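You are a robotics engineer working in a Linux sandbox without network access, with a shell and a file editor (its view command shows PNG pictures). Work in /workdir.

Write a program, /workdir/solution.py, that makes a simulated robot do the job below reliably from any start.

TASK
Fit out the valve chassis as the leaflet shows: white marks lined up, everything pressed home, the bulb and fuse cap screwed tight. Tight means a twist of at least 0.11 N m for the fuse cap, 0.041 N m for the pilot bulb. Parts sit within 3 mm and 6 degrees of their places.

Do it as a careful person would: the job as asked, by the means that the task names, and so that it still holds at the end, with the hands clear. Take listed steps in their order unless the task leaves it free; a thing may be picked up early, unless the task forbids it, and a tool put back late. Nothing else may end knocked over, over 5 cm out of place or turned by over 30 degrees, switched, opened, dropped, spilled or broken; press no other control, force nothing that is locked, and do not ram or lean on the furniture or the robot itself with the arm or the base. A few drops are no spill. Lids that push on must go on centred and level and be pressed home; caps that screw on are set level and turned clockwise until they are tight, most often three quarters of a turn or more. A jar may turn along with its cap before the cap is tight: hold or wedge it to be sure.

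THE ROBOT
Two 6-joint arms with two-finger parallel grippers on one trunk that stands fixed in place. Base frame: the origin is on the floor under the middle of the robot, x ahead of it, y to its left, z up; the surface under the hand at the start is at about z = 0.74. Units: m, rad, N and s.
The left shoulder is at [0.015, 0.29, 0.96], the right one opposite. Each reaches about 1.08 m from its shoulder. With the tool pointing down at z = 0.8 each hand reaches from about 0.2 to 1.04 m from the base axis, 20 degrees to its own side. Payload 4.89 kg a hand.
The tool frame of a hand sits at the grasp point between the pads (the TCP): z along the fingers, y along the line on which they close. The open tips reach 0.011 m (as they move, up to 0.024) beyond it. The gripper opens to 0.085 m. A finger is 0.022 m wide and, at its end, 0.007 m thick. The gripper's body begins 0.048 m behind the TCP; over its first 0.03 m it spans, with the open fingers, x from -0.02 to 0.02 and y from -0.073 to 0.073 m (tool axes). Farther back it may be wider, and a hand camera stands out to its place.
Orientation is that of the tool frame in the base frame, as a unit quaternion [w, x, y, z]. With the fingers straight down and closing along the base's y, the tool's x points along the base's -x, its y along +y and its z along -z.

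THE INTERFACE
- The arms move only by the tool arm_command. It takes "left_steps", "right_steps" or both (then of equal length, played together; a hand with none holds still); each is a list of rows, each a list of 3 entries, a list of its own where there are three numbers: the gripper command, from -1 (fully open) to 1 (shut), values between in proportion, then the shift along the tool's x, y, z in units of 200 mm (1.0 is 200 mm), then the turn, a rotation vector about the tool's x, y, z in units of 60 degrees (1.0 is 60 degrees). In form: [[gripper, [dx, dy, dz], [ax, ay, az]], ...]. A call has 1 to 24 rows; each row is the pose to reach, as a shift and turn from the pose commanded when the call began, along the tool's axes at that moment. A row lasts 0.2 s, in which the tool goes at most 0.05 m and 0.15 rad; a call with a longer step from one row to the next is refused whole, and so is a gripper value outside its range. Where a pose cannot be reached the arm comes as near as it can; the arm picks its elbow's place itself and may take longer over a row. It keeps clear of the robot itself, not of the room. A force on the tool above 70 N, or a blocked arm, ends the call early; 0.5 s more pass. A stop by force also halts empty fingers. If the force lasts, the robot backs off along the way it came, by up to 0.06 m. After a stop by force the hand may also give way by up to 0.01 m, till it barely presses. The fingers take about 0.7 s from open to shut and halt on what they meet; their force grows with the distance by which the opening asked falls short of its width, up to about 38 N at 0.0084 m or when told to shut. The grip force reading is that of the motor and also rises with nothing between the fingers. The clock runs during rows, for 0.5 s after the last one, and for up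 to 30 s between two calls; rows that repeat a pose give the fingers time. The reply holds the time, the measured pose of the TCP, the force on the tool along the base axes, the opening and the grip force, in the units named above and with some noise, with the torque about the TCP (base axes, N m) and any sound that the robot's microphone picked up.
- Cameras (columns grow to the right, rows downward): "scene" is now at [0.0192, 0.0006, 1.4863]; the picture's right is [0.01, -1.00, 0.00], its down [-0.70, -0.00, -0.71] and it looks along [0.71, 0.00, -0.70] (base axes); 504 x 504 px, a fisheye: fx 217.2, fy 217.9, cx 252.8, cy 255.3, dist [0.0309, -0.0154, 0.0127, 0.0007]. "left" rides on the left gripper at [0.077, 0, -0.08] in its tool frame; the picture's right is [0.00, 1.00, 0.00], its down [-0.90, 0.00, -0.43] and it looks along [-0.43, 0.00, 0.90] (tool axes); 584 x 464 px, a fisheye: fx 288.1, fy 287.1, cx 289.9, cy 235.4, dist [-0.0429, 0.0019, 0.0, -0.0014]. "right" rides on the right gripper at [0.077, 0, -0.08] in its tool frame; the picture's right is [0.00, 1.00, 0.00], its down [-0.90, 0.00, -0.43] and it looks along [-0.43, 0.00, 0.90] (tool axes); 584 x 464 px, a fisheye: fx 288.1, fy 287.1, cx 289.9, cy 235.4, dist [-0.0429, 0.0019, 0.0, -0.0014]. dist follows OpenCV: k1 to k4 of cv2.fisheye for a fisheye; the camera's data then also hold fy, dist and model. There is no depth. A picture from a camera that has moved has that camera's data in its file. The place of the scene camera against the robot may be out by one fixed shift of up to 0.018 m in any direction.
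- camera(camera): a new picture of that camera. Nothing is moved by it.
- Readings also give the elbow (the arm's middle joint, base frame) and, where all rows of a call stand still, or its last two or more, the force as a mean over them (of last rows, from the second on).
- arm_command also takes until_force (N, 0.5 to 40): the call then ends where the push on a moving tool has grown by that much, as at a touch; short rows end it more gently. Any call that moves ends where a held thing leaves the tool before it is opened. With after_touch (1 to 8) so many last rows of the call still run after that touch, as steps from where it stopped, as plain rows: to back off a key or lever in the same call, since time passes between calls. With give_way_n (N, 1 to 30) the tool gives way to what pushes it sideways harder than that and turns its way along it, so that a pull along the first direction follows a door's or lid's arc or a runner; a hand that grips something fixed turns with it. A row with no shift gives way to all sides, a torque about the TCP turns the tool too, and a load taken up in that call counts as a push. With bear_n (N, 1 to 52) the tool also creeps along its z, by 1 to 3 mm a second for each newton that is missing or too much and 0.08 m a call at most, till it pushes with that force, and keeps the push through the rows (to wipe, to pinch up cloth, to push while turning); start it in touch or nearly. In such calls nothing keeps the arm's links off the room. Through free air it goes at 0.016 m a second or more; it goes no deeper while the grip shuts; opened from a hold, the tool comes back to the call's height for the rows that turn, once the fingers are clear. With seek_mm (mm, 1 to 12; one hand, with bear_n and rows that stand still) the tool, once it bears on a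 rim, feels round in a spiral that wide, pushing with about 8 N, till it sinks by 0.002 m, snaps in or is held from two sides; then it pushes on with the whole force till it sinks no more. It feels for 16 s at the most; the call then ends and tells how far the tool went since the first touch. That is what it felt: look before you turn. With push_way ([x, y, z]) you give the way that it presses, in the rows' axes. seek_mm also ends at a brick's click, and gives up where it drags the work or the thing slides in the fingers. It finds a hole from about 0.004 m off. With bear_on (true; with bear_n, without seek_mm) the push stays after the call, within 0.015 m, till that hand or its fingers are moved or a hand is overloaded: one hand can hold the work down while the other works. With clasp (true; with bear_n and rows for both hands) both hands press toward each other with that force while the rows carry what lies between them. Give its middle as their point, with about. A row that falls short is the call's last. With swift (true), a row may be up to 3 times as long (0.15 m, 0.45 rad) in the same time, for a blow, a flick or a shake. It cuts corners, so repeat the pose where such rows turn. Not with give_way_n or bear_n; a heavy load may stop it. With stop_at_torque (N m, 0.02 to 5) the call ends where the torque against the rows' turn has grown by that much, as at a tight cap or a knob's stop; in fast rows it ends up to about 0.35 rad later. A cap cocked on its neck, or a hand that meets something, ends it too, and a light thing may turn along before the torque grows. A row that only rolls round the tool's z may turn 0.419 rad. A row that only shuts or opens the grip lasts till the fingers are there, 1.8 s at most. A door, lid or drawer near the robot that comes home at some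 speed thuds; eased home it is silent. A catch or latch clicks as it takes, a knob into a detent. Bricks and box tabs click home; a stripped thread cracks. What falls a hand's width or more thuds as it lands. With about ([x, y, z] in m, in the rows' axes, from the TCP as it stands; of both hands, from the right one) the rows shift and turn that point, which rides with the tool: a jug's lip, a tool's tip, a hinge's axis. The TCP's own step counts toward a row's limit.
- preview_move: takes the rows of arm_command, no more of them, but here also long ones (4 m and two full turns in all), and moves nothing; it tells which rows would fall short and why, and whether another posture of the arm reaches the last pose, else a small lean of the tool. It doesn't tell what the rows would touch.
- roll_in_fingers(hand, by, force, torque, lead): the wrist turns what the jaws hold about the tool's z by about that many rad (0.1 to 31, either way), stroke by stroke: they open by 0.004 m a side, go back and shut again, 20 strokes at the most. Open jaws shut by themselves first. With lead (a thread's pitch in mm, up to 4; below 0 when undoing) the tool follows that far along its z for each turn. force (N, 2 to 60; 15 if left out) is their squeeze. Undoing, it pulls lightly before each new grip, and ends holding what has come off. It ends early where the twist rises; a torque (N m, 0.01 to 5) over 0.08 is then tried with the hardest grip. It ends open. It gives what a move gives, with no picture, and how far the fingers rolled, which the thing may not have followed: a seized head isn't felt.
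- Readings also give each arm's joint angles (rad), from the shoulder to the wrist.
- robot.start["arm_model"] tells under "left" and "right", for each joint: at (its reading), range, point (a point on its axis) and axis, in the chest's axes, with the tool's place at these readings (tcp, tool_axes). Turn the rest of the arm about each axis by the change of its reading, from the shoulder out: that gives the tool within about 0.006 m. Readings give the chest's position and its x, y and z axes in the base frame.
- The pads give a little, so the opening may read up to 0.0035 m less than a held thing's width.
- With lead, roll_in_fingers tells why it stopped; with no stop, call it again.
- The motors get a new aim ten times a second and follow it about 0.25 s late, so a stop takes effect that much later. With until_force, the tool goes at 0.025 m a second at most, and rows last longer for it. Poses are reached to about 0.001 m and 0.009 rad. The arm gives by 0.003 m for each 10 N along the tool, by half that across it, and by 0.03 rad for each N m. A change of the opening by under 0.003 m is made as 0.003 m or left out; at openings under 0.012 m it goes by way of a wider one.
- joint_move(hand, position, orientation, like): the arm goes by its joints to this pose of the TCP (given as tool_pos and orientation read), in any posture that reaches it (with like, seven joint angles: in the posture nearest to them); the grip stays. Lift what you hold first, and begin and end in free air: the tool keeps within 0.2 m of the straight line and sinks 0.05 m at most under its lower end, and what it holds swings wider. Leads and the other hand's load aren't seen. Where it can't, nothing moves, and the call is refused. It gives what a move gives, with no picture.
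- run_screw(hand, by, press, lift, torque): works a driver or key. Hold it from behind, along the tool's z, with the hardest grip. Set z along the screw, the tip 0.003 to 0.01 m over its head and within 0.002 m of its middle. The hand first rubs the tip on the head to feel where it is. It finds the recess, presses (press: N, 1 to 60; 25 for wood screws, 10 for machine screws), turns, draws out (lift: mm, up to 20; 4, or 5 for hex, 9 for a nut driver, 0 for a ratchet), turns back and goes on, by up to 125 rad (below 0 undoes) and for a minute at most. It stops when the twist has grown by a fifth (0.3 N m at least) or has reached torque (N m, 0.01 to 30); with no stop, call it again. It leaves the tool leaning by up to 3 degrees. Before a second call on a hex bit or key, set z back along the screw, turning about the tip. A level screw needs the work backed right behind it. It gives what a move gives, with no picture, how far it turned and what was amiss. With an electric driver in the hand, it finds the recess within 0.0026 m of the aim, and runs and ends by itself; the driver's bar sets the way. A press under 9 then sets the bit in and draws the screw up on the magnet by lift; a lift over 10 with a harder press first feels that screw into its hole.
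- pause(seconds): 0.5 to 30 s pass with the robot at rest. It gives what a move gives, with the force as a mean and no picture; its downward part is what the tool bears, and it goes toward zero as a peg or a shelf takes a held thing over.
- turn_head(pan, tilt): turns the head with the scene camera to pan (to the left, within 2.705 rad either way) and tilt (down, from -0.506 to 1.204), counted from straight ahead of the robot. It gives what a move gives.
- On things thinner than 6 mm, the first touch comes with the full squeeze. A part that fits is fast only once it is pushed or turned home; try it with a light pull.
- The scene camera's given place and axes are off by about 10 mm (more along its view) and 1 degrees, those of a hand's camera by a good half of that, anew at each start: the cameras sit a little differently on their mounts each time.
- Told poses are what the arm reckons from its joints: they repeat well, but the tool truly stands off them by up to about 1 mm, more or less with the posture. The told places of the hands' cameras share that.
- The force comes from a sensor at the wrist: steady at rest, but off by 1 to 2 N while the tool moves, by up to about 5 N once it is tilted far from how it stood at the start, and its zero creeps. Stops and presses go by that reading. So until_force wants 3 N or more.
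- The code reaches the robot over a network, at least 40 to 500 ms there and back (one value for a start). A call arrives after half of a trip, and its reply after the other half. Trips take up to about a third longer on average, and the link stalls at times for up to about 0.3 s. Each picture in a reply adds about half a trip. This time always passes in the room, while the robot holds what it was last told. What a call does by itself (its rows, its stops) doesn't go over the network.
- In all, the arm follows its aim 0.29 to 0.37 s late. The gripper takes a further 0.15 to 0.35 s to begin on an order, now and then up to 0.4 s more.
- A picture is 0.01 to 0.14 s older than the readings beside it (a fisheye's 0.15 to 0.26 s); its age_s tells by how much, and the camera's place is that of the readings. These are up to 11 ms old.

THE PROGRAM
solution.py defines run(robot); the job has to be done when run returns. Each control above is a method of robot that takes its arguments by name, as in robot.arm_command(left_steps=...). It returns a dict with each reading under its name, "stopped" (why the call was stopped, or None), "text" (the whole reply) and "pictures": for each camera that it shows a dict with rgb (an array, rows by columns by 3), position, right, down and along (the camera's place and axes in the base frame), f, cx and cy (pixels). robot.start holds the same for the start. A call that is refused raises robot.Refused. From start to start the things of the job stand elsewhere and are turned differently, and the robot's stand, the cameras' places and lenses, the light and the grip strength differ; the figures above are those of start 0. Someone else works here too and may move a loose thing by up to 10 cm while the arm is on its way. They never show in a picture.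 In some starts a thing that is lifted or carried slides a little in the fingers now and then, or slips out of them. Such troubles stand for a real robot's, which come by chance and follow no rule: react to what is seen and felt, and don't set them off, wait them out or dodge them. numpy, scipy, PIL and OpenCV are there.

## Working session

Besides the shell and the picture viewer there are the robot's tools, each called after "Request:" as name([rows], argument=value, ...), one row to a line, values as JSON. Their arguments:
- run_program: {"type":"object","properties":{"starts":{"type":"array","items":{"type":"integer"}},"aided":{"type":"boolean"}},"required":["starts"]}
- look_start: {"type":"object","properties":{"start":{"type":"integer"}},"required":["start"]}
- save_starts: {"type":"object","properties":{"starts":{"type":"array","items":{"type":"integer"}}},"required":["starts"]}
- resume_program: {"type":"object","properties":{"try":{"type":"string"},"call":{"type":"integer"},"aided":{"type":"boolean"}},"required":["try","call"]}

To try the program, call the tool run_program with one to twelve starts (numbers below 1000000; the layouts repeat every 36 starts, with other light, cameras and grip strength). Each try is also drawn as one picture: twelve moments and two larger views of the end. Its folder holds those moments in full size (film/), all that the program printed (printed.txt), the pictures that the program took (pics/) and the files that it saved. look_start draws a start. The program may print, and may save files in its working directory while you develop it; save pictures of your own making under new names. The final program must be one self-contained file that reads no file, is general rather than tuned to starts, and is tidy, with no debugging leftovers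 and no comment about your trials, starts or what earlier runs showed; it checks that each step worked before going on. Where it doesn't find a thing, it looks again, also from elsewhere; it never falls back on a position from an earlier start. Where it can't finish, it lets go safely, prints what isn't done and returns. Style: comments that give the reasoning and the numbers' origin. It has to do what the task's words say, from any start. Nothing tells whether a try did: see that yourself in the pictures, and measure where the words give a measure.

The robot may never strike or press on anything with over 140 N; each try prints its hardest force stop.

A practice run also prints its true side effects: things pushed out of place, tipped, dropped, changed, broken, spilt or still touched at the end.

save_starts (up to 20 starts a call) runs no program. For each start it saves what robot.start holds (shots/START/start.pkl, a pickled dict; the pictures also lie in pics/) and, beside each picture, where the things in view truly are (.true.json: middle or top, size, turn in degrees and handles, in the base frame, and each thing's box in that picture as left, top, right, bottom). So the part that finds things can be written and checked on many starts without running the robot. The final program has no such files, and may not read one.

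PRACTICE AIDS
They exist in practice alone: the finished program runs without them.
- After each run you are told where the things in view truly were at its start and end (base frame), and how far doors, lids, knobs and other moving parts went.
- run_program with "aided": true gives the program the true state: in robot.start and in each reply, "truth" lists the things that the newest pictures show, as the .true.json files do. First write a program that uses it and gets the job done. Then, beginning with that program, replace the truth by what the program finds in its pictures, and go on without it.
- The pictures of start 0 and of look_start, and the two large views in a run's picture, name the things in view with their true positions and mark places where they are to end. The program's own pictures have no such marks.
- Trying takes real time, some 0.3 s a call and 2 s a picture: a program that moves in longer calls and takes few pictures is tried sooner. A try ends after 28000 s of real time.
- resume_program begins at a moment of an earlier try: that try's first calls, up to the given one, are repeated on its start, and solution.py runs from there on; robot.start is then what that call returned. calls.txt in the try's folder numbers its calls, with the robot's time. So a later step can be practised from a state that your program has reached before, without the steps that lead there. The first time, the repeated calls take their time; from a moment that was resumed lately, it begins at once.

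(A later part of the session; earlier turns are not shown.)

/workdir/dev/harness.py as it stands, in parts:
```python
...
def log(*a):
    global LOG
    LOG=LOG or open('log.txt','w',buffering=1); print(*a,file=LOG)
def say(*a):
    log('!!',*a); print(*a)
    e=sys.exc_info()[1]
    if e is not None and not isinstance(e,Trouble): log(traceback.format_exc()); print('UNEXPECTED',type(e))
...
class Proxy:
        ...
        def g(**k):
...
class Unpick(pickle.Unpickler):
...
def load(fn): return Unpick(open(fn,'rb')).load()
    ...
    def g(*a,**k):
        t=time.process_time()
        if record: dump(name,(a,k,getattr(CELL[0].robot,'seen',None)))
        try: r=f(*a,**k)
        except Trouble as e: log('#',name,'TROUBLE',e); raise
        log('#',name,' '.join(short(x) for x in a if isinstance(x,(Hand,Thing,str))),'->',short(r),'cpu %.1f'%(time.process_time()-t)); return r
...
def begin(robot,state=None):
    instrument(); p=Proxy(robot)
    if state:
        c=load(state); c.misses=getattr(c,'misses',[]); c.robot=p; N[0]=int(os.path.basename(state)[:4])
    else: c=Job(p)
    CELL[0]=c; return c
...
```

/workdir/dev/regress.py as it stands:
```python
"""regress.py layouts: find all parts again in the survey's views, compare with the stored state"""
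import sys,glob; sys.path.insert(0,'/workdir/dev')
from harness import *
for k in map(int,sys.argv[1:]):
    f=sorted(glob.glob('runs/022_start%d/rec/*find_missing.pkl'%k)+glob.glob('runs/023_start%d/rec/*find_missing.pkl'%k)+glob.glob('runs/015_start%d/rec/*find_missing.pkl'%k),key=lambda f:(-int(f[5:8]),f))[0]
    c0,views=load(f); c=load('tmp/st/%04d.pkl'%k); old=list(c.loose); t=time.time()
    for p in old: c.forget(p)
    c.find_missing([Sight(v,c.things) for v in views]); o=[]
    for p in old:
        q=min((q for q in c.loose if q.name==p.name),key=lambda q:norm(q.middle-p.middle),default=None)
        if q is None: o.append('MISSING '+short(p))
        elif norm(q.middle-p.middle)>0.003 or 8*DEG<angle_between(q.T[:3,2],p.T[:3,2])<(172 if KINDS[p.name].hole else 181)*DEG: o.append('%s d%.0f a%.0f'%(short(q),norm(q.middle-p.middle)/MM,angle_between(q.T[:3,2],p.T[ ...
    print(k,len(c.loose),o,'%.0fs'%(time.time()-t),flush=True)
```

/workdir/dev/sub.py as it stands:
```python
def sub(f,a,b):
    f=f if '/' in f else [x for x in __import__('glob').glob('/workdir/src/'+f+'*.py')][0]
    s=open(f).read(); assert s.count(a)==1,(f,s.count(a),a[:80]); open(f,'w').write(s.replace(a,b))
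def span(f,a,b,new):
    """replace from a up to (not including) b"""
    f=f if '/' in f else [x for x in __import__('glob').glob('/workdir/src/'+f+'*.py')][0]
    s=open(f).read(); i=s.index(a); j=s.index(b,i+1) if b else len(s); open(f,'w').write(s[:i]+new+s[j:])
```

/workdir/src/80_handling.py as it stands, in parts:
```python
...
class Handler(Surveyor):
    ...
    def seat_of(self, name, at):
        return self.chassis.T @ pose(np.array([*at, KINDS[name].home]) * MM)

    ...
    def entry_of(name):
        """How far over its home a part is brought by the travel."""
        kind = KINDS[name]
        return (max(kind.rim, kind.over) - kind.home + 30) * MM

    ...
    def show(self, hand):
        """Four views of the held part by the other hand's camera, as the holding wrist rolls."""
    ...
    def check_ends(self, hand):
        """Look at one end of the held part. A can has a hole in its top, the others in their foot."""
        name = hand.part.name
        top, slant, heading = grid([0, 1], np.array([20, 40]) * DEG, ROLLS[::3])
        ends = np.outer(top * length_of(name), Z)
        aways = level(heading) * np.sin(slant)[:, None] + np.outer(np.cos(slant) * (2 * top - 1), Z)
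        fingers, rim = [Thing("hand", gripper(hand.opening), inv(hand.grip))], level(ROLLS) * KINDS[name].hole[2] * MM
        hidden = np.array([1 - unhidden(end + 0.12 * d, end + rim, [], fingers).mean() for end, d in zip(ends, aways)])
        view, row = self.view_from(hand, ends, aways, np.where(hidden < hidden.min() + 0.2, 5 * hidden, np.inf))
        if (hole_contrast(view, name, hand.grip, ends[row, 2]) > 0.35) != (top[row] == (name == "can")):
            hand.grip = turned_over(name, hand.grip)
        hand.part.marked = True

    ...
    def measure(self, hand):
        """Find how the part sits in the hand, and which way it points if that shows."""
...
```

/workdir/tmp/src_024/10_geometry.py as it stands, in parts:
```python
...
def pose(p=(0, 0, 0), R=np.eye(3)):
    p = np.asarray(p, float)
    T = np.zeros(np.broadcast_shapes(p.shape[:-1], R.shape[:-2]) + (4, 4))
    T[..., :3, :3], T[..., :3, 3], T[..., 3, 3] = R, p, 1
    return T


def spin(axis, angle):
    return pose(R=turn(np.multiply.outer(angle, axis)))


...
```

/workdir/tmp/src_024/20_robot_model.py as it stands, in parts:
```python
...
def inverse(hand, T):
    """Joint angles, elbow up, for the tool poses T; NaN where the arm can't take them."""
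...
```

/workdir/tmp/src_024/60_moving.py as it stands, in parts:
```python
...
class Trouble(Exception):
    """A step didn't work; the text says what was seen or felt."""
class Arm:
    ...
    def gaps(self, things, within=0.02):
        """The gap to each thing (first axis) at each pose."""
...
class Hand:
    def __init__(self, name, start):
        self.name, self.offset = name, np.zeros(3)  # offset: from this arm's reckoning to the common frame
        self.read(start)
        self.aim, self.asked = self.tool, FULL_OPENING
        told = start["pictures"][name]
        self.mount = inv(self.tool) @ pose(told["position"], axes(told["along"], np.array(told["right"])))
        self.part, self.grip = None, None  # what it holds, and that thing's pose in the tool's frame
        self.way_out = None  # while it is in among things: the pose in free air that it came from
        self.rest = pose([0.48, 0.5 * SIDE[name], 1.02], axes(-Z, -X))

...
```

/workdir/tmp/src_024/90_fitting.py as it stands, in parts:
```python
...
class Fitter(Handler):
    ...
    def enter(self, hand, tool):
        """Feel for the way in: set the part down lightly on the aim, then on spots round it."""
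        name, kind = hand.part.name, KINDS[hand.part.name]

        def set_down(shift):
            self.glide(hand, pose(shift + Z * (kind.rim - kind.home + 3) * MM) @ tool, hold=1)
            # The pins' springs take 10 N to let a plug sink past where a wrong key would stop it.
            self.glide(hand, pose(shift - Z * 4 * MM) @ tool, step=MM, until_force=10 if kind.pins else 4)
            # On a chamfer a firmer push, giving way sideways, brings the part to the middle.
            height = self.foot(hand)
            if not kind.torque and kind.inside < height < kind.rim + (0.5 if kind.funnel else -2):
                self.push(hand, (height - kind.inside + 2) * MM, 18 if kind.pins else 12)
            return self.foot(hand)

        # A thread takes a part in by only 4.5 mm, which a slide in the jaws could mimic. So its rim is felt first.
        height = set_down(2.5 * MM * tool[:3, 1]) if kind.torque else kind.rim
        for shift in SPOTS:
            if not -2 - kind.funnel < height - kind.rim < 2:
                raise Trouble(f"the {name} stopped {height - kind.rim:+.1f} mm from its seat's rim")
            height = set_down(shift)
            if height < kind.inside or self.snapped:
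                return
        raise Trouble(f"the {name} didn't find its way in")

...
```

```bash
cd /workdir && cut -c1-170 runs/026_start5/log.txt | sed -n '150,250p' | grep -v "^# foot"
```

```text
587 t1066.7 21 {'until_force': 10}  r p[732.1, -91.0, 867.6] F[0.2, 0.3, 0.6] M[-0.03, 0.02, 0.03] w25.7 g46 STOP stopped in row 9 (right hand): the force on the tool cha
588 t1067.9 2   r p[731.8, -93.1, 869.6] F[0.0, -0.2, -0.9] M[0.01, 0.0, 0.01] w25.7 g46
589 t1070.4 21 {'until_force': 10}  r p[732.0, -92.7, 867.5] F[0.5, 0.0, 0.7] M[-0.01, 0.09, 0.02] w25.7 g46 STOP stopped in row 9 (right hand): the force on the tool cha
590 t1071.5 2   r p[730.3, -95.2, 870.6] F[0.5, -0.3, -0.5] M[0.03, 0.08, 0.02] w25.7 g46
591 t1073.9 21 {'until_force': 10}  r p[730.3, -95.1, 867.7] F[0.3, 0.6, 0.0] M[-0.1, 0.02, 0.02] w25.7 g46 STOP stopped in row 9 (right hand): the force on the tool chan
592 t1075.0 2   r p[733.2, -95.1, 869.6] F[0.0, -0.4, -0.7] M[0.04, -0.01, 0.02] w25.7 g46
593 t1077.5 21 {'until_force': 10}  r p[733.5, -94.9, 867.2] F[0.2, 0.1, 1.0] M[-0.02, 0.06, 0.02] w25.7 g46 STOP stopped in row 9 (right hand): the force on the tool cha
594 t1078.6 2   r p[734.6, -94.9, 870.5] F[0.9, -0.2, -0.1] M[0.0, 0.11, 0.02] w25.7 g46
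595 t1081.4 21 {'until_force': 10}  r p[734.4, -95.0, 866.0] F[1.3, 0.2, 0.4] M[0.03, 0.04, 0.03] w25.7 g46 STOP stopped in row 11 (right hand): the force on the tool cha
# enter TROUBLE the small valve didn't find its way in
# put_in TROUBLE the small valve didn't find its way in
!! small valve: the small valve didn't find its way in
596 t1082.5 2   r p[732.8, -92.9, 897.1] F[0.2, 0.0, -0.9] M[-0.03, 0.02, 0.0] w25.7 g46
597 t1087.8 18   l p[635.3, 97.1, 864.4] F[-0.1, -0.1, 0.0] M[0.04, -0.07, -0.01] w85.2 g0 r p[618.2, 20.4, 883.3] F[-0.7, 0.4, 1.5] M[-0.24, -0.17, -0.1] w25.7 g46
598 camera left
599 t1089.7 5   r p[618.2, 20.5, 883.6] F[-0.6, 0.4, 1.4] M[-0.23, -0.17, -0.11] w25.7 g46
600 camera left
601 t1092.1 8   r p[618.3, 20.5, 883.6] F[-0.2, 0.7, 1.2] M[-0.23, -0.13, -0.05] w25.7 g46
602 camera left
603 t1094.0 5   r p[618.3, 20.5, 883.4] F[-0.5, 0.5, 1.3] M[-0.22, -0.17, -0.09] w25.7 g46
604 camera left
# grip_in small valve -> (<[-4.2, -0.0, 72.6] z[0.067, 0.001, -0.998]> 0.691) cpu 0.9
# mark_in small valve -> 6.24 cpu 0.1
605 t1099.7 18   l p[642.8, 80.8, 886.9] F[-0.4, -0.2, 0.3] M[0.07, -0.1, 0.0] w85.2 g0 r p[625.9, 6.4, 900.9] F[-0.5, 0.8, 0.5] M[-0.15, -0.11, -0.06] w25.7 g46
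606 t1104.0 18   l p[647.5, 65.1, 910.6] F[0.0, -0.4, 0.6] M[0.11, -0.05, -0.01] w85.2 g0 r p[640.6, -12.8, 922.6] F[-0.6, 0.5, 0.7] M[-0.14, -0.14, -0.05] w25.7 g46
607 t1105.3 3   l p[648.5, 64.4, 911.9] F[-0.1, -0.6, 0.5] M[0.14, -0.06, 0.0] w85.2 g0 r p[641.6, -13.5, 923.3] F[-0.1, 0.0, 0.5] M[-0.08, -0.08, -0.05] w25.7 g46
608 camera left
# mark_in small valve -> 0.0409 cpu 0.0
# make_ready right -> (right 0) cpu 4.9
609 t1112.2 14   l p[478.8, 499.4, 1018.2] F[-0.3, -0.8, 0.3] M[0.17, -0.07, 0.01] w85.2 g0 r p[731.7, -93.8, 897.6] F[0.0, 0.1, -0.4] M[-0.03, 0.0, 0.03] w25.7 g46
610 camera right
# fitted_upright chassis[733.2, 30.1, 787.2] -> (<[733.1, 29.7, 739.3] z[0.0, 0.0, 1.0]> 0.849) cpu 0.1
611 t1114.6 5 {'until_force': 6}  r p[732.6, -93.6, 870.9] F[0.3, 0.3, -0.1] M[-0.07, 0.04, 0.02] w25.7 g46
612 t1115.9 3   r p[732.7, -93.6, 870.9] F[0.1, 0.1, 0.2] M[-0.03, 0.03, 0.02] w25.7 g46
# bring_over right -> <[732.7, -93.9, 853.3] z[0.064, -0.02, -0.998]> cpu 0.2
613 t1117.0 2   r p[732.6, -94.6, 869.9] F[0.7, 0.3, -0.1] M[-0.05, 0.1, 0.02] w25.7 g46
614 t1121.2 21 {'until_force': 10}  r p[732.6, -93.8, 859.3] F[0.2, 0.4, 0.5] M[0.0, 0.04, 0.04] w25.7 g46 STOP stopped in row 18 (right hand): the force on the tool chan
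# enter right -> None cpu 0.0
615 t1122.3 2   r p[732.5, -93.6, 859.4] F[-0.2, 2.4, 4.4] M[0.09, 0.17, 0.03] w25.7 g46
616 t1123.4 2   r p[732.6, -93.6, 859.4] F[-1.0, 2.3, 6.0] M[0.07, 0.15, 0.02] w25.7 g45
617 t1124.5 2   r p[732.5, -93.3, 859.2] F[-1.4, 0.5, 9.9] M[-0.03, 0.19, 0.02] w25.7 g46
618 t1125.6 2   r p[732.6, -93.5, 858.9] F[-1.8, 2.0, 11.6] M[-0.05, 0.24, 0.01] w25.7 g46
619 t1126.7 2   r p[732.5, -93.4, 858.5] F[-2.2, 0.1, 13.4] M[-0.08, 0.22, 0.03] w25.7 g46
620 t1127.8 2   r p[732.2, -93.4, 858.1] F[-0.7, 0.2, 14.8] M[-0.11, 0.14, 0.02] w25.7 g46
621 t1128.9 2   r p[732.3, -93.5, 857.6] F[-0.9, -0.2, 17.4] M[-0.05, 0.18, 0.03] w25.7 g46
622 t1130.0 2   r p[732.3, -93.7, 857.2] F[-1.2, 0.9, 20.4] M[0.04, 0.22, 0.04] w25.7 g46
623 t1131.1 2   r p[732.1, -93.6, 853.2] F[-1.0, 0.0, 17.0] M[-0.03, -0.04, 0.0] w25.7 g46 ['heard: snap']
624 t1132.2 2   r p[732.1, -93.5, 853.2] F[-0.3, 3.1, 3.1] M[0.18, 0.05, 0.01] w25.7 g45
# push right -> None cpu 0.0
625 t1133.5 1   r p[732.4, -94.5, 852.2] F[0.5, 0.4, -0.1] M[-0.07, 0.06, 0.03] w35.2 g0
626 t1134.9 3   r p[732.4, -94.6, 900.7] F[0.2, 0.1, -0.1] M[-0.03, 0.01, 0.02] w35.2 g0
# put_in right -> None cpu 0.2
627 t1136.6 1   r p[732.4, -94.5, 900.7] F[0.3, 0.2, -0.2] M[-0.03, 0.03, 0.03] w0.0 g35
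628 t1138.0 3   l p[480.7, 500.2, 1020.2] F[-0.7, -0.9, -0.2] M[0.17, -0.12, -0.02] w85.2 g0 r p[732.8, -94.6, 902.7] F[0.6, -0.2, -0.3] M[0.01, 0.09, 0.01] w0.0 g35
629 t1142.2 19 {'until_force': 4}  r p[733.2, -93.0, 880.8] F[-0.2, 0.1, 1.0] M[-0.03, -0.01, 0.02] w0.0 g35 STOP stopped in row 18 (right hand): the force on the tool ch
630 t1143.3 2   r p[733.5, -95.4, 902.9] F[0.3, 0.1, 0.0] M[-0.03, 0.05, 0.01] w0.0 g35
# press_top small valve[733.4, -93.9, 819.0] -> 0.193 cpu 0.2
631 t1147.6 18   l p[480.9, 500.2, 1020.2] F[-0.6, -0.5, -0.2] M[0.1, -0.1, -0.01] w85.2 g0 r p[533.1, -474.0, 1020.0] F[0.7, -0.3, -0.3] M[0.02, 0.1, 0.01] w0.0 g34
632 t1149.3 5   l p[480.7, 500.2, 1020.3] F[-0.3, -0.4, -0.4] M[0.09, -0.05, -0.01] w85.2 g0 r p[481.5, -502.1, 1017.5] F[0.8, 0.2, -0.2] M[-0.03, 0.11, 0.03] w0.0 g35
633 t1153.7 18   l p[479.6, 499.9, 1020.4] F[-0.4, -0.5, 0.0] M[0.11, -0.07, -0.01] w85.2 g0 r p[628.8, 109.4, 939.5] F[0.4, -0.1, 0.1] M[-0.01, 0.04, 0.06] w0.0 g34
634 camera right
635 t1155.8 6   l p[480.4, 499.8, 1020.5] F[-0.6, -0.2, -0.2] M[0.05, -0.1, 0.0] w85.2 g0 r p[625.9, -31.5, 935.9] F[1.0, 0.2, -0.4] M[-0.06, 0.07, 0.03] w0.0 g35
636 camera right
637 t1159.5 14   l p[480.3, 500.1, 1020.3] F[-0.8, -0.5, -0.1] M[0.11, -0.13, 0.01] w85.2 g0 r p[480.1, -499.7, 1019.9] F[0.3, 0.0, -0.2] M[-0.02, 0.05, 0.02] w0.0 g35
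```

```bash
cd /workdir && export OMP_NUM_THREADS=1 OPENBLAS_NUM_THREADS=1 && cat dev/vmark.py dev/vgrip.py dev/rgrip.py; ls runs/026_start5/rec
```

```text
import sys,glob; sys.path.insert(0,'/workdir/dev')
from harness import *
rows=[]
for fn in sys.argv[1:]:
    (views,things,name,grip,*_),k,truth=load(fn); t=time.time(); g,sup=grip_in(views,things,name,grip,*_); t=time.time()-t
    if not KINDS[name].pins: continue
    sc=mark_scores(views,name,g); a=mark_in(views,name,g)
    inner = np.mean([np.roll(sc, k) for k in range(-3, 4)], 0); sides = np.maximum(*[np.mean([np.roll(sc, s * k) for k in range(11, 15)], 0) for s in (-1, 1)]); st=np.nan_to_num(inner-sides,nan=-1); p=st.argmax(); s2=np.where(np.abs(wrap((np.arange(360)-p)*DEG))>20*DEG,st,-1).max()
    print(fn[5:-12],name,short(g),'%.2f'%sup,a and '%.1f'%np.degrees(a),'best %.2f next %.2f cover %d t%.1f'%(st[p],s2,(st>-1).sum(),t))
    rows.append(np.repeat(np.where(np.isnan(sc)[:,None],[0,0,120],(np.clip(np.nan_to_num(sc)+.3,0,1.5)*170)[:,None])[None],12,0).astype(np.uint8)); rows.append(rows[-1][:2]*0+255)
save('tmp/a.png',cv2.resize(np.vstack(rows),None,fx=2,fy=1))
import sys,glob; sys.path.insert(0,'/workdir/dev')
from harness import *
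ims=[]; Z_=float(os.environ.get('Z',1)); S=int(os.environ.get('S',250)); which=eval(os.environ.get('V','range(4)'))
for fn in sys.argv[1:]:
    (views,things,name,grip,*_),k,truth=load(fn); g,sup=grip_in(views,things,name,grip)[:2]; print(fn,name,short(grip),short(g),'%.2f'%sup)
    for i in which:
        v=views[i]; t=Thing(name,SHAPES[name],v.holder@g); ims.append(draw(v,[t]*int(os.environ.get('D',1)),zoom=Z_,hide=v.body,step=0.003,centre=t.middle,size=(S,S),gain=1.3))
save('tmp/a.png',tile(ims,int(os.environ.get('N',4))))
"""rgrip.py RUN...: re-run grip_in on recorded views; print those that differ from the log or are weak"""
import sys,glob,re; sys.path.insert(0,'/workdir/dev')
from harness import *
for run in sys.argv[1:]:
    logged=[l for l in open('runs/%s/log.txt'%run) if l.startswith('# grip_in')]; t0=time.time(); n=0
    for f,l in zip(sorted(glob.glob('runs/%s/rec/*grip_in*'%run)),logged):
        (views,things,name,grip,*_),k,truth=load(f); g,s=grip_in(views,things,name,grip); n+=1
        m=re.search(r'<(\[.*?\]) z(\[.*?\])> ([\d.]+)',l); p,z,s0=eval(m[1]),eval(m[2]),float(m[3])
        d=norm(g[:3,3]/MM-p); a=angle_between(g[:3,2],np.array(z))/DEG
        if d>0.8 or a>1 or s<0.45: print(f[5:],name,'d%.1f a%.1f'%(d,a),'%.2f->%.2f'%(s0,s),short(grip),short(g),flush=True)
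    print(run,n,'%.1fs each'%((time.time()-t0)/n))
0490_state.pkl
0493_refresh.pkl
0498_state.pkl
0502_refresh.pkl
0505_refresh.pkl
0507_located.pkl
0507_refresh.pkl
0523_grip_in.pkl
0538_grip_in.pkl
0553_state.pkl
0562_grip_in.pkl
0595_state.pkl
0604_grip_in.pkl
0630_state.pkl
0634_final.pkl
0636_final.pkl
```

```bash
cd /workdir && export OMP_NUM_THREADS=1 OPENBLAS_NUM_THREADS=1 && sed -i 's/grip_in(views,things,name,grip,\*_); t=/grip_in(views,things,name,grip); t=/' dev/vmark.py && Z=1.5 S=300 python3 dev/vgrip.py runs/026_start5/rec/{0538,0562,0604}_grip_in.pkl
```

```text
runs/026_start5/rec/0538_grip_in.pkl small valve <[0.0, 0.0, 72.8] z[0.001, 0.0, -1.0]> <[-0.1, -0.1, 72.6] z[0.01, 0.003, -1.0]> 0.72
runs/026_start5/rec/0562_grip_in.pkl small valve <[-0.1, -0.1, 72.6] z[0.01, 0.002, -1.0]> <[-0.6, -0.1, 72.5] z[0.012, 0.003, -1.0]> 0.56
runs/026_start5/rec/0604_grip_in.pkl small valve <[-0.5, -0.1, 72.5] z[0.009, 0.003, -1.0]> <[-4.1, -0.0, 72.6] z[0.063, 0.002, -0.998]> 0.69
```

View /workdir/tmp/a.png

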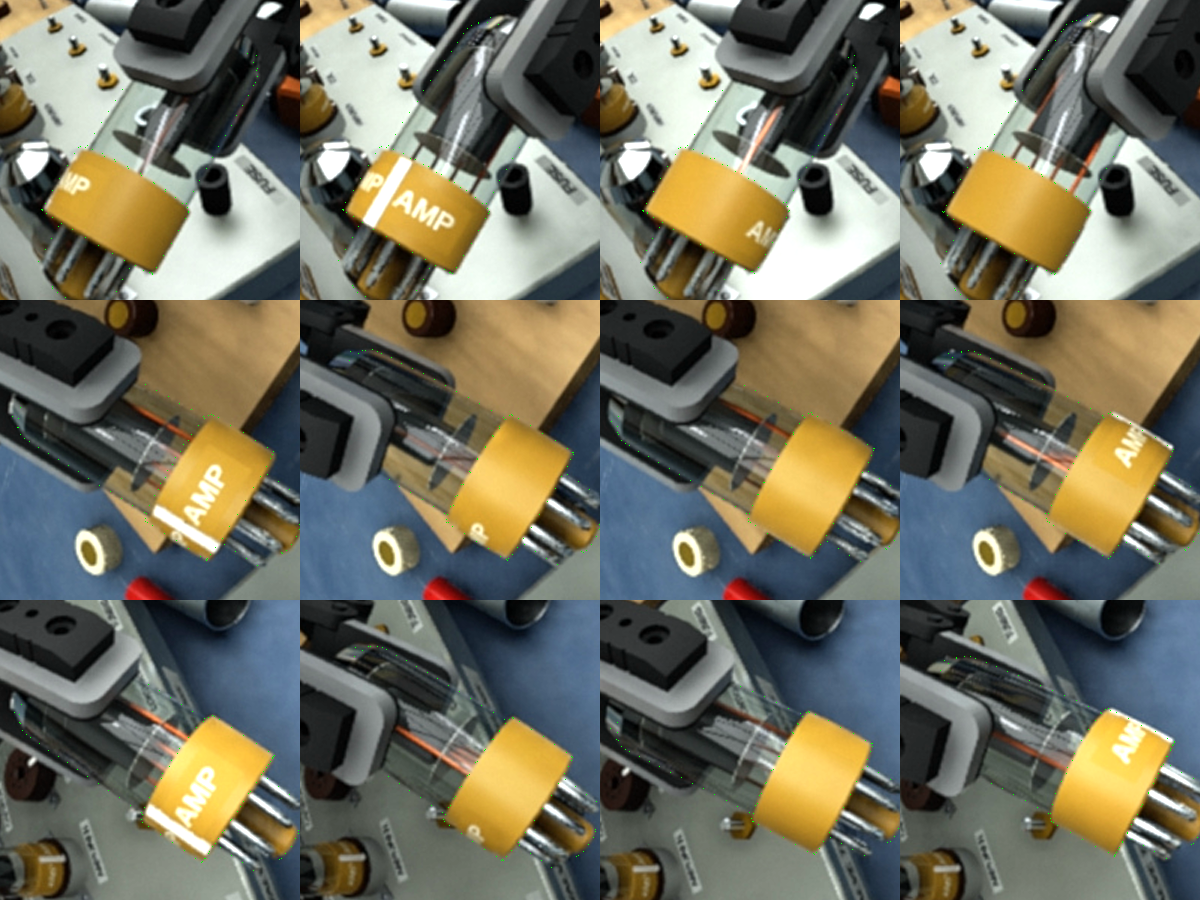

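```bash
cd /workdir && export OMP_NUM_THREADS=1 OPENBLAS_NUM_THREADS=1 && cat > tmp/t2.py <<'EOF'
import re,glob,sys
for run in sorted(glob.glob('runs/02[346]_start*')):
    W={};o=[];name=None;h=None;hist=[]
    for l in open(run+'/log.txt'):
        if l.startswith('## FIT'): name=' '.join(l.split()[2:-6])
        for m in re.finditer(r' ([lr]) p\[[^w]*w([\d.]+) g(\d+)',l): W[m[1]]=float(m[2])
        if l[0].isdigit() and 'camera' not in l: hist.append(dict(W))
        if l.startswith('# grip_in'): at=len(hist)
        if l.startswith('# make_ready') and 'TROUBLE' not in l: h=l.split('(')[1][0]; w0=[x[h] for x in hist[at-4:]]
        if l.startswith('# bring_over') and 'TROUBLE' not in l and name in('rectifier','capacitor','output valve','small valve'):
            o.append('%s %s>%s'%(name[:3],w0[0],W[h]) if abs(w0[0]-W[h])>0.11 else '%s %s'%(name[:3],W[h]))
        if l.startswith('!!') and o and name in('rectifier','capacitor','output valve','small valve'): o[-1]+='!'
    print(run[5:],' | '.join(o))
EOF
python3 tmp/t2.py; cat > solution.py <<'EOF'
import sys; sys.path.insert(0,'/workdir/dev')
from harness import *
def run(robot):
    c=begin(robot,'/workdir/runs/024_start5/rec/0490_state.pkl')
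    put=c.put_in
    offs={'small valve':[11,9,7.5,6,4,0,0,0],'coil':[9,7,5,0,0,0,0]}
    def p(hand,seat):
        o=offs[hand.part.name].pop(0); say('offset',o); put(hand,seat@spin(Z,o*DEG)); offs['coil']=[-11,-9,-7,-5,0,0,0] if len(c.fitted)==8 else offs['coil']
    c.put_in=p
    for s in JOB[6:9]: c.fit(*s)
EOF
```

```text
023_start11 rec 38.8 | cap 32.0 | out 29.2 | out 29.2 | sma 26.4 | sma 25.7 | sma 26.4
023_start13 rec 37.5 | cap 31.9 | out 29.1 | out 29.1 | sma 26.3 | sma 25.5 | sma 26.3
023_start14 rec 37.6 | cap 30.8 | out 28.0 | out 28.0 | sma 26.4 | sma 26.4 | sma 25.6
023_start18 rec 38.9 | cap 30.8 | out 29.2 | out 28.3 | sma 25.5 | sma 25.5 | sma 26.5
023_start3 rec 37.6 | cap 30.8 | out 29.2 | out 29.2 | sma 25.7 | sma 25.7 | sma 25.7
023_start9 rec 37.5 | cap 31.9 | out 29.1 | out 28.0 | sma 25.5 | sma 25.5 | sma 25.5
024_start1 rec 37.2 | cap 31.9 | out 27.9 | out 29.3 | sma 25.5 | sma 26.4>26.0 | sma 25.5
024_start10 rec 37.5 | cap 32.0 | out 29.3!! | out 28.0 | sma 26.5 | sma 25.5 | sma 26.5
024_start2 rec 38.9 | cap 31.3 | out 29.2 | out 28.1 | sma 25.6 | sma 25.6 | sma 25.6
024_start5 rec 38.8>38.4 | cap 32.0>31.6 | out 28.1! | out 28.1 | out 28.1 | sma 25.7 | sma 25.7!!!!!!!!!!!!!
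024_start6 rec 38.9 | cap 32.1 | out 28.1 | out 28.9 | sma 26.5>25.7! | sma 25.7 | sma 25.7 | sma 25.7
024_start7 rec 37.6 | cap 30.8 | out 29.2 | out 29.2 | sma 25.6! | sma 25.6 | sma 25.6 | sma 25.6
026_start5 sma 26.4>25.7! | sma 25.7! | sma 25.7
```

Request:
resume_program(try="024_start5", call=490, aided=true)

```text
start 5: the program crashed; ended at 873 s after 0 calls; force stops 0; side effects: none; picture: runs/027_start5/film.png
truly, at the start (base frame, m): valve chassis middle [0.733, 0.03, 0.787], turned -90.0 degrees; long fuse middle [0.649, -0.226, 0.76], turned -87.0 degrees; rectifier valve middle [0.889, 0.461, 0.758], turned 53.0 degrees; smoothing capacitor middle [0.884, 0.061, 0.756], turned 99.0 degrees; output valve middle [0.569, 0.296, 0.755], turned 15.0 degrees; output valve middle [0.896, 0.238, 0.755], turned 11.0 degrees; small valve middle [0.719, 0.222, 0.754], turned -93.0 degrees; small valve middle [0.77, 0.495, 0.754], turned 68.0 degrees; small valve middle [0.667, 0.222, 0.771], turned -84.0 degrees; coil module middle [0.562, 0.108, 0.756], turned -59.0 degrees; coil module middle [0.859, 0.365, 0.756], turned 52.0 degrees; screening can middle [0.599, -0.099, 0.759], turned 113.0 degrees; screening can middle [0.568, -0.22, 0.759], turned 81.0 degrees; screening can middle [0.575, -0.288, 0.758], turned 136.0 degrees; pilot bulb middle [0.584, -0.435, 0.746], turned -147.0 degrees; fuse cap middle [0.854, -0.369, 0.75], turned 61.0 degrees
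truly, at the end (base frame, m): valve chassis middle [0.733, 0.03, 0.787], turned -90.0 degrees; long fuse middle [0.649, -0.226, 0.76], turned -87.0 degrees; rectifier valve middle [0.798, 0.092, 0.833], turned -92.0 degrees; smoothing capacitor middle [0.799, 0.03, 0.823], turned -86.0 degrees; output valve middle [0.799, -0.032, 0.829], turned -89.0 degrees; output valve middle [0.799, -0.094, 0.828], turned -91.0 degrees; small valve middle [0.719, 0.222, 0.754], turned -93.0 degrees; small valve middle [0.732, 0.154, 0.819], turned -90.0 degrees; small valve middle [0.733, 0.03, 0.819], turned -89.0 degrees; coil module middle [0.562, 0.108, 0.756], turned -59.0 degrees; coil module middle [0.859, 0.365, 0.756], turned 52.0 degrees; screening can middle [0.599, -0.099, 0.759], turned 113.0 degrees; screening can middle [0.568, -0.22, 0.759], turned 81.0 degrees; screening can middle [0.575, -0.288, 0.758], turned 136.0 degrees; pilot bulb middle [0.584, -0.435, 0.746], turned -147.0 degrees; fuse cap middle [0.854, -0.369, 0.75], turned 61.0 degrees
small valve: Can't get local object 'run.<locals>.p'
UNEXPECTED <class 'AttributeError'>
small valve: Can't get local object 'run.<locals>.p'
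UNEXPECTED <class 'AttributeError'>
small valve: Can't get local object 'run.<locals>.p'
UNEXPECTED <class 'AttributeError'>
small valve: Can't get local object 'run.<locals>.p'
UNEXPECTED <class 'AttributeError'>
small valve: Can't get local object 'run.<locals>.p'
UNEXPECTED <class 'AttributeError'>
small valve: Can't get local object 'run.<locals>.p'
UNEXPECTED <class 'AttributeError'>
small valve: Can't get local object 'run.<locals>.p'
UNEXPECTED <class 'AttributeError'>
small valve: Can't get local object 'run.<locals>.p'
UNEXPECTED <class 'AttributeError'>
small valve: Can't get local object 'run.<locals>.p'
UNEXPECTED <class 'AttributeError'>
small valve: Can't get local object 'run.<locals>.p'
UNEXPECTED <class 'AttributeError'>
small valve: Can't get local object 'run.<locals>.p'
UNEXPECTED <class 'AttributeError'>
small valve: Can't get local object 'run.<locals>.p'
UNEXPECTED <class 'AttributeError'>
small valve: Can't get local object 'run.<locals>.p'
UNEXPECTED <class 'AttributeError'>
small valve: Can't get local object 'run.<locals>.p'
UNEXPECTED <class 'AttributeError'>
small valve: Can't get local object 'run.<locals>.p'
UNEXPECTED <class 'AttributeError'>
small valve: Can't get local object 'run.<locals>.p'
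UNEXPECTED <class 'AttributeError'>
Traceback (most recent call last):
  File "solution.py", line 10, in run
    for s in JOB[6:9]: c.fit(*s)
                       ~~~~~^^^^
  File "/workdir/dev/harness.py", line 85, in ff
    def ff(s,name,at): log('## FIT',name,at,'t',s.robot.t,'N',N[0]); fit(s,name,at)
                                                                     ~~~^^^^^^^^^^^
  File "/workdir/src/95_job.py", line 79, in fit
    raise Trouble(f"the {name} isn't home after {ATTEMPTS} attempts")
core.Trouble: the small valve isn't home after 16 attempts
```

```bash
cd /workdir && export OMP_NUM_THREADS=1 OPENBLAS_NUM_THREADS=1 && cat > tmp/e1.py <<'EOF'
import sys; sys.path.insert(0,'dev')
from sub import *
sub('60','''        self.way_out = None  # while it is in among''','''        self.measured = None  # the opening at which that pose was measured
        self.way_out = None  # while it is in among''')
sub('80','''        name = hand.part.name
        views = self.show(hand)
''','''        name, hand.measured = hand.part.name, hand.opening
        views = self.show(hand)
''')
sub('90','''        for shift in SPOTS:
''','''        for shift in SPOTS:
            # The valves have facets. One that was taken by two edges may roll onto a flat: by up to 15 degrees and 1 mm.
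            if kind.pins and abs(hand.opening - hand.measured) > 0.15 * MM:
                raise Trouble(f"the {name} has moved in the jaws")
''')
EOF
python3 tmp/e1.py; cat > solution.py <<'EOF'
import sys; sys.path.insert(0,'/workdir/dev')
from harness import *
def run(robot):
    c=begin(robot,'/workdir/runs/024_start5/rec/0490_state.pkl')
    put=Job.put_in
    offs={6:[11,9,7.5,6,4,0,0,0],7:[9,7,5,0,0,0,0],8:[-11,-9,-7,-5,0,0,0]}
    def p(s,hand,seat):
        o=offs[len(s.fitted)].pop(0); say('offset',o); put(s,hand,seat@spin(Z,o*DEG))
    Job.put_in=p
    for s in JOB[6:9]: c.fit(*s)
EOF
```

```text
(no output)
```

Request:
resume_program(try="024_start5", call=490, aided=true)

```text
start 5: the program ran to its end; ended at 1572 s after 371 calls; force stops 0; side effects: none; picture: runs/028_start5/film.png
truly, at the start (base frame, m): valve chassis middle [0.733, 0.03, 0.787], turned -90.0 degrees; long fuse middle [0.649, -0.226, 0.76], turned -87.0 degrees; rectifier valve middle [0.889, 0.461, 0.758], turned 53.0 degrees; smoothing capacitor middle [0.884, 0.061, 0.756], turned 99.0 degrees; output valve middle [0.569, 0.296, 0.755], turned 15.0 degrees; output valve middle [0.896, 0.238, 0.755], turned 11.0 degrees; small valve middle [0.719, 0.222, 0.754], turned -93.0 degrees; small valve middle [0.77, 0.495, 0.754], turned 68.0 degrees; small valve middle [0.667, 0.222, 0.771], turned -84.0 degrees; coil module middle [0.562, 0.108, 0.756], turned -59.0 degrees; coil module middle [0.859, 0.365, 0.756], turned 52.0 degrees; screening can middle [0.599, -0.099, 0.759], turned 113.0 degrees; screening can middle [0.568, -0.22, 0.759], turned 81.0 degrees; screening can middle [0.575, -0.288, 0.758], turned 136.0 degrees; pilot bulb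 middle [0.584, -0.435, 0.746], turned -147.0 degrees; fuse cap middle [0.854, -0.369, 0.75], turned 61.0 degrees
truly, at the end (base frame, m): valve chassis middle [0.733, 0.03, 0.787], turned -90.0 degrees; long fuse middle [0.649, -0.226, 0.76], turned -87.0 degrees; rectifier valve middle [0.799, 0.092, 0.833], turned -92.0 degrees; smoothing capacitor middle [0.799, 0.03, 0.823], turned -86.0 degrees; output valve middle [0.799, -0.032, 0.828], turned -89.0 degrees; output valve middle [0.799, -0.094, 0.828], turned -91.0 degrees; small valve middle [0.733, -0.094, 0.819], turned -85.0 degrees; small valve middle [0.733, 0.154, 0.819], turned -90.0 degrees; small valve middle [0.733, 0.03, 0.819], turned -89.0 degrees; coil module middle [0.733, 0.092, 0.819], turned -85.0 degrees; coil module middle [0.733, -0.032, 0.819], turned -95.0 degrees; screening can middle [0.599, -0.099, 0.759], turned 113.0 degrees; screening can middle [0.568, -0.22, 0.759], turned 81.0 degrees; screening can middle [0.575, -0.288, 0.758], turned 136.0 degrees; bulb hood middle [0.842, -0.169, 0.75], turned -66.0 degrees; small knob middle [0.696, -0.28, 0.765], turned -167.0 degrees
small valve: a small valve had to be pushed into the open first
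offset 11
small valve: no clear way for the arms
offset 9
small valve: no clear way for the arms
offset 7.5
small valve: no clear way for the arms
offset 6
offset 9
coil: the coil didn't find its way in
offset 7
offset -11
coil: the coil stopped -2.2 mm from its seat's rim
offset -9
coil: the coil stopped -2.6 mm from its seat's rim
offset -7
coil: the coil stopped -3.2 mm from its seat's rim
offset -5
```

```bash
cd /workdir && export OMP_NUM_THREADS=1 OPENBLAS_NUM_THREADS=1
grep -n -B6 -A3 "no clear way" runs/028_start5/log.txt | cut -c1-230 | head -60; ls runs/028_start5/rec | tr '\n' ' '
```

```text
72-# mark_in small valve -> 2.35 cpu 0.1
73-541 t982.2 9   l p[657.4, -29.3, 867.4] F[0.0, 0.2, 0.1] M[0.03, -0.07, -0.04] w85.2 g0 r p[644.1, -129.4, 896.3] F[-0.2, 0.2, 0.9] M[-0.15, -0.09, -0.07] w26.4 g46
74-542 camera left
75-# mark_in small valve -> 0.013 cpu 0.0
76-# make_ready left -> (right 0) cpu 6.9
77-!! offset 11
78:# bring_over TROUBLE no clear way for the arms
79:# put_in TROUBLE no clear way for the arms
80:!! small valve: no clear way for the arms
81-543 t998.5 16   l p[618.0, 268.3, 852.7] F[-0.6, 0.7, -0.3] M[-0.07, -0.11, 0.06] w85.2 g0 r p[643.6, 196.0, 884.2] F[-0.3, 0.1, 0.6] M[-0.11, 0.0, -0.06] w26.4 g46
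82-544 camera left
83-545 t1000.4 5   r p[643.5, 196.0, 883.9] F[-0.3, 1.1, 0.8] M[-0.23, 0.0, -0.09] w26.4 g46
--
90-# mark_in small valve -> 6.28 cpu 0.1
91-551 t1011.0 20   l p[673.8, 261.7, 851.2] F[-0.7, 0.5, -0.1] M[-0.03, -0.15, 0.03] w85.2 g0 r p[657.0, 173.5, 908.3] F[0.4, 0.5, 0.0] M[-0.07, 0.05, 0.01] w26.4 g46
92-552 camera left
93-# mark_in small valve -> 0.000941 cpu 0.0
94-# make_ready right -> (right 0) cpu 4.5
95-!! offset 9
96:# bring_over TROUBLE no clear way for the arms
97:# put_in TROUBLE no clear way for the arms
98:!! small valve: no clear way for the arms
99-553 t1030.4 18   l p[647.2, 294.9, 835.1] F[-0.5, 0.1, -0.3] M[-0.01, -0.13, 0.02] w85.2 g0 r p[626.6, 219.7, 883.0] F[-0.1, 0.7, 1.4] M[-0.26, 0.01, -0.08] w26.4 g46
100-554 camera left
101-555 t1032.5 6   r p[626.7, 219.6, 883.4] F[0.2, 0.2, 1.2] M[-0.22, 0.02, -0.03] w26.4 g45
--
109-561 t1042.5 19   l p[629.3, 339.4, 876.3] F[-0.4, -0.4, -0.1] M[0.04, -0.12, 0.03] w85.2 g0 r p[587.4, 244.3, 881.5] F[0.2, 0.0, 1.2] M[-0.2, 0.02, -0.02] w26.4 g46
110-562 t1043.8 3   l p[627.0, 341.2, 879.3] F[-0.3, -0.5, 0.1] M[0.09, -0.12, 0.01] w85.2 g0 r p[585.2, 245.9, 881.3] F[-0.5, 0.4, 1.1] M[-0.21, -0.01, -0.12] w26.4 g45
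111-563 camera left
112-# mark_in small valve -> 6.29 cpu 0.0
113-# make_ready right -> (right 0) cpu 4.3
114-!! offset 7.5
115:# bring_over TROUBLE no clear way for the arms
116:# put_in TROUBLE no clear way for the arms
117:!! small valve: no clear way for the arms
118-564 t1062.9 20   l p[593.6, 332.1, 882.5] F[-0.6, 1.0, -1.0] M[-0.18, -0.07, 0.09] w85.2 g0 r p[635.4, 259.4, 878.7] F[-0.4, 0.0, 1.4] M[-0.24, -0.05, -0.1] w26.4 g46
119-565 camera left
120-566 t1065.0 6   r p[635.2, 259.9, 878.7] F[-0.4, 0.5, 1.2] M[-0.25, -0.04, -0.1] w26.4 g46
0490_state.pkl 0493_refresh.pkl 0498_state.pkl 0502_refresh.pkl 0505_refresh.pkl 0507_located.pkl 0507_refresh.pkl 0522_grip_in.pkl 0540_grip_in.pkl 0542_state.pkl 0550_grip_in.pkl 0552_state.pkl 0560_grip_in.pkl 0563_state.pkl 0571_grip_in.pkl 0596_state.pkl 0599_refresh.pkl 0601_located.pkl 0601_refresh.pkl 0616_grip_in.pkl 0632_grip_in.pkl 0664_state.pkl 0673_grip_in.pkl 0724_state.pkl 0727_refresh.pkl 0729_located.pkl 0729_refresh.pkl 0744_grip_in.pkl 0760_grip_in.pkl 0776_state.pkl 0786_grip_in.pkl 0801_state.pkl 0810_grip_in.pkl 0825_state.pkl 0835_grip_in.pkl 
```

```bash
cd /workdir && export OMP_NUM_THREADS=1 OPENBLAS_NUM_THREADS=1 && cat > tmp/t1.py <<'EOF'
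import sys; sys.path.insert(0,'/workdir/dev')
from harness import *
c=load('runs/028_start5/rec/0542_state.pkl'); h=c.hands[1]; seat=c.seat_of(*JOB[6])
for o in (0,6,7.5,11):
    T=pose(Z*c.entry_of('small valve'))@seat@spin(Z,o*DEG)@inv(h.grip); print(o,inverse(h.name,T),h.at(T[None]).gaps(c.things).min())
EOF
python3 tmp/t1.py; (python3 dev/regress.py 10 11 12 13 14 15 16 17 18 19 > tmp/reg_b.txt 2>&1 &); timeout 570 python3 dev/plan.py tmp/st/00{00,01,02,03,04,05,06,07,08,09,10,11,12}.pkl
```

```text
0 [ 0.271  0.692  1.266  1.967  1.571 -2.868] 0.02
6 [ 0.271  0.692  1.266  1.967  1.57  -2.973] 0.02
7.5 [ 0.271  0.692  1.267  1.967  1.57  -2.999] -1.0
11 [ 0.271  0.692  1.267  1.967  1.569 -3.061] -1.0
0000.pkl L1.6 L2.1 L1.3 R2.7 R1.7 L1.7 L1.7 L1.3 L2.3 R1.2 R1.5 L1.5 R5.8 (1.8/0 1.8/0) R0.6 R1.8 R2.2 (1.7/0 1.7/0) R0.2 R0.2 R0.2 45s
0001.pkl L1.7 L1.3 L1.4 R3.3 L1.7 L1.7 L2.0 
  SHIFT coil[987.7, 67.7, 756.3] l 1.9 tool[0.1, 0.37, -0.92] -> coil[883.5, 369.6, 756.1] z0.00
  L1.2 
  SHIFT coil[968.9, 251.7, 756.1] l 0.5 tool[0.11, -0.07, -0.99] -> coil[896.1, 369.6, 756.1] z0.00
  L1.1 R1.2 R2.2 R2.6 R5.1 (1.8/0 1.8/0) R0.6 R1.6 R0.2 (1.7/0 1.7/0) L0.2 R0.8 R0.2 27s
0002.pkl L2.7 L1.3 L1.3 L1.3 R1.7 L1.7 L1.8 L1.3 L1.7 R1.2 R1.3 R1.5 R2.6 (1.8/0 1.8/0) R0.7 R1.7 R0.2 (1.7/0 1.7/0) R0.2 R0.2 R0.2 28s
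0003.pkl L1.5 L1.2 L1.2 L1.3 L1.8 L1.7 L1.7 L1.2 L1.3 R1.2 R1.2 R1.2 R3.0 (1.8/0 1.8/0) L0.7 R1.6 R2.0 (1.7/0 1.7/2) R0.4 R1.7 L0.2 29s
0004.pkl L1.8 L2.9 L1.2 L1.3 L1.7 L1.7 R1.9 L1.2 L1.2 R1.2 R1.3 R1.3 R2.4 (1.8/0 1.8/0) R0.6 R1.9 L0.2 (1.7/0 1.7/0) R0.2 R0.2 R0.1 36s
0005.pkl L1.7 L1.3 L1.3 L1.3 L1.7 L2.6 NONE:[('small valve[719.0, 222.1, 754.5]', '(left <[659.9, 225.6, 767.2] z[0.0, 0.0, -1.0]> <[837.9, 227.0, 767.2] z[0.0, 0.0, -1.0]>)')] L1.3 L1.3 R1.2 R1.2 L1.4 R2.2 (1.8/0 1.8/0) L0.7 R1.9 R0.2 (1.7/0 1.7/0) R0.2 R0.2 R0.2 48s
0006.pkl L1.5 L1.3 L1.8 L3.0 L1.8 L2.0 L2.4 L1.3 L2.8 R1.3 R1.3 R1.6 
  SHIFT bulb[762.2, -223.7, 746.0] r 1.1 tool[0.0, 0.0, -1.0] -> bulb[803.2, -481.7, 746.0] z0.00
  R2.5 (1.8/0 1.8/0) R0.5 R1.6 R0.1 (1.6/0 1.7/0) R0.1 R3.4 R0.1 33s
0007.pkl R1.8 L1.3 L1.3 L1.3 L1.7 L1.7 L1.9 L1.3 L1.3 R1.2 R1.3 R2.3 L2.1 (1.7/0 1.8/0) R0.6 R1.2 R0.2 (1.7/0 1.7/0) R0.2 R0.3 R0.2 29s
0008.pkl L1.5 L1.2 L1.2 L1.3 L1.7 L1.7 L1.6 L1.2 L1.4 R1.3 R1.5 R1.2 R2.5 (1.8/0 1.8/0) R0.6 R1.6 R0.9 (1.7/0 1.7/0) R0.2 R0.2 R0.1 30s
0009.pkl L1.5 L2.3 L1.7 
  SHIFT coil[821.9, 73.0, 776.1] l 0.2 tool[-0.0, -0.87, -0.5] -> coil[735.6, 356.0, 756.1] z0.00
  R6.4 L1.7 L1.7 L1.7 L1.2 L1.2 R1.2 R1.6 L1.7 R2.8 (1.8/0 1.8/0) R0.6 R1.6 R0.2 (1.7/0 1.7/0) R0.2 R0.2 R0.2 29s
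0010.pkl L1.5 L4.9 L1.3 
  SHIFT small valve[839.6, 257.7, 753.6] l 1.3 tool[0.13, 0.48, -0.87] -> small valve[878.9, 472.1, 754.5] z0.00
  L2.1 L1.6 L1.7 L1.7 L1.2 L1.2 R1.1 R1.2 R1.4 R2.4 (1.8/0 1.8/0) R0.6 R1.6 R1.0 (1.7/0 1.7/0) R0.2 R2.5 R0.2 31s
0011.pkl L1.5 L0.2 L1.2 L1.3 R1.7 L1.7 L1.7 L1.2 L1.3 R1.2 R1.2 L1.2 
  SHIFT bulb[651.1, -173.3, 746.1] r 2.8 tool[0.3, 0.53, -0.79] -> bulb[774.3, -433.6, 746.0] z0.00
  R2.6 (1.8/0 1.8/0) L0.6 R2.7 R0.2 (1.7/0 1.7/0) R0.1 R3.4 R0.2 24s
0012.pkl L1.5 L1.2 L1.2 L1.2 L1.7 L1.7 L1.7 L1.3 L1.3 R1.2 R1.2 L1.3 R2.7 (1.8/0 1.7/0) R0.6 R1.6 R0.2 (1.7/0 1.7/0) R0.2 R0.3 R0.2 22s
```

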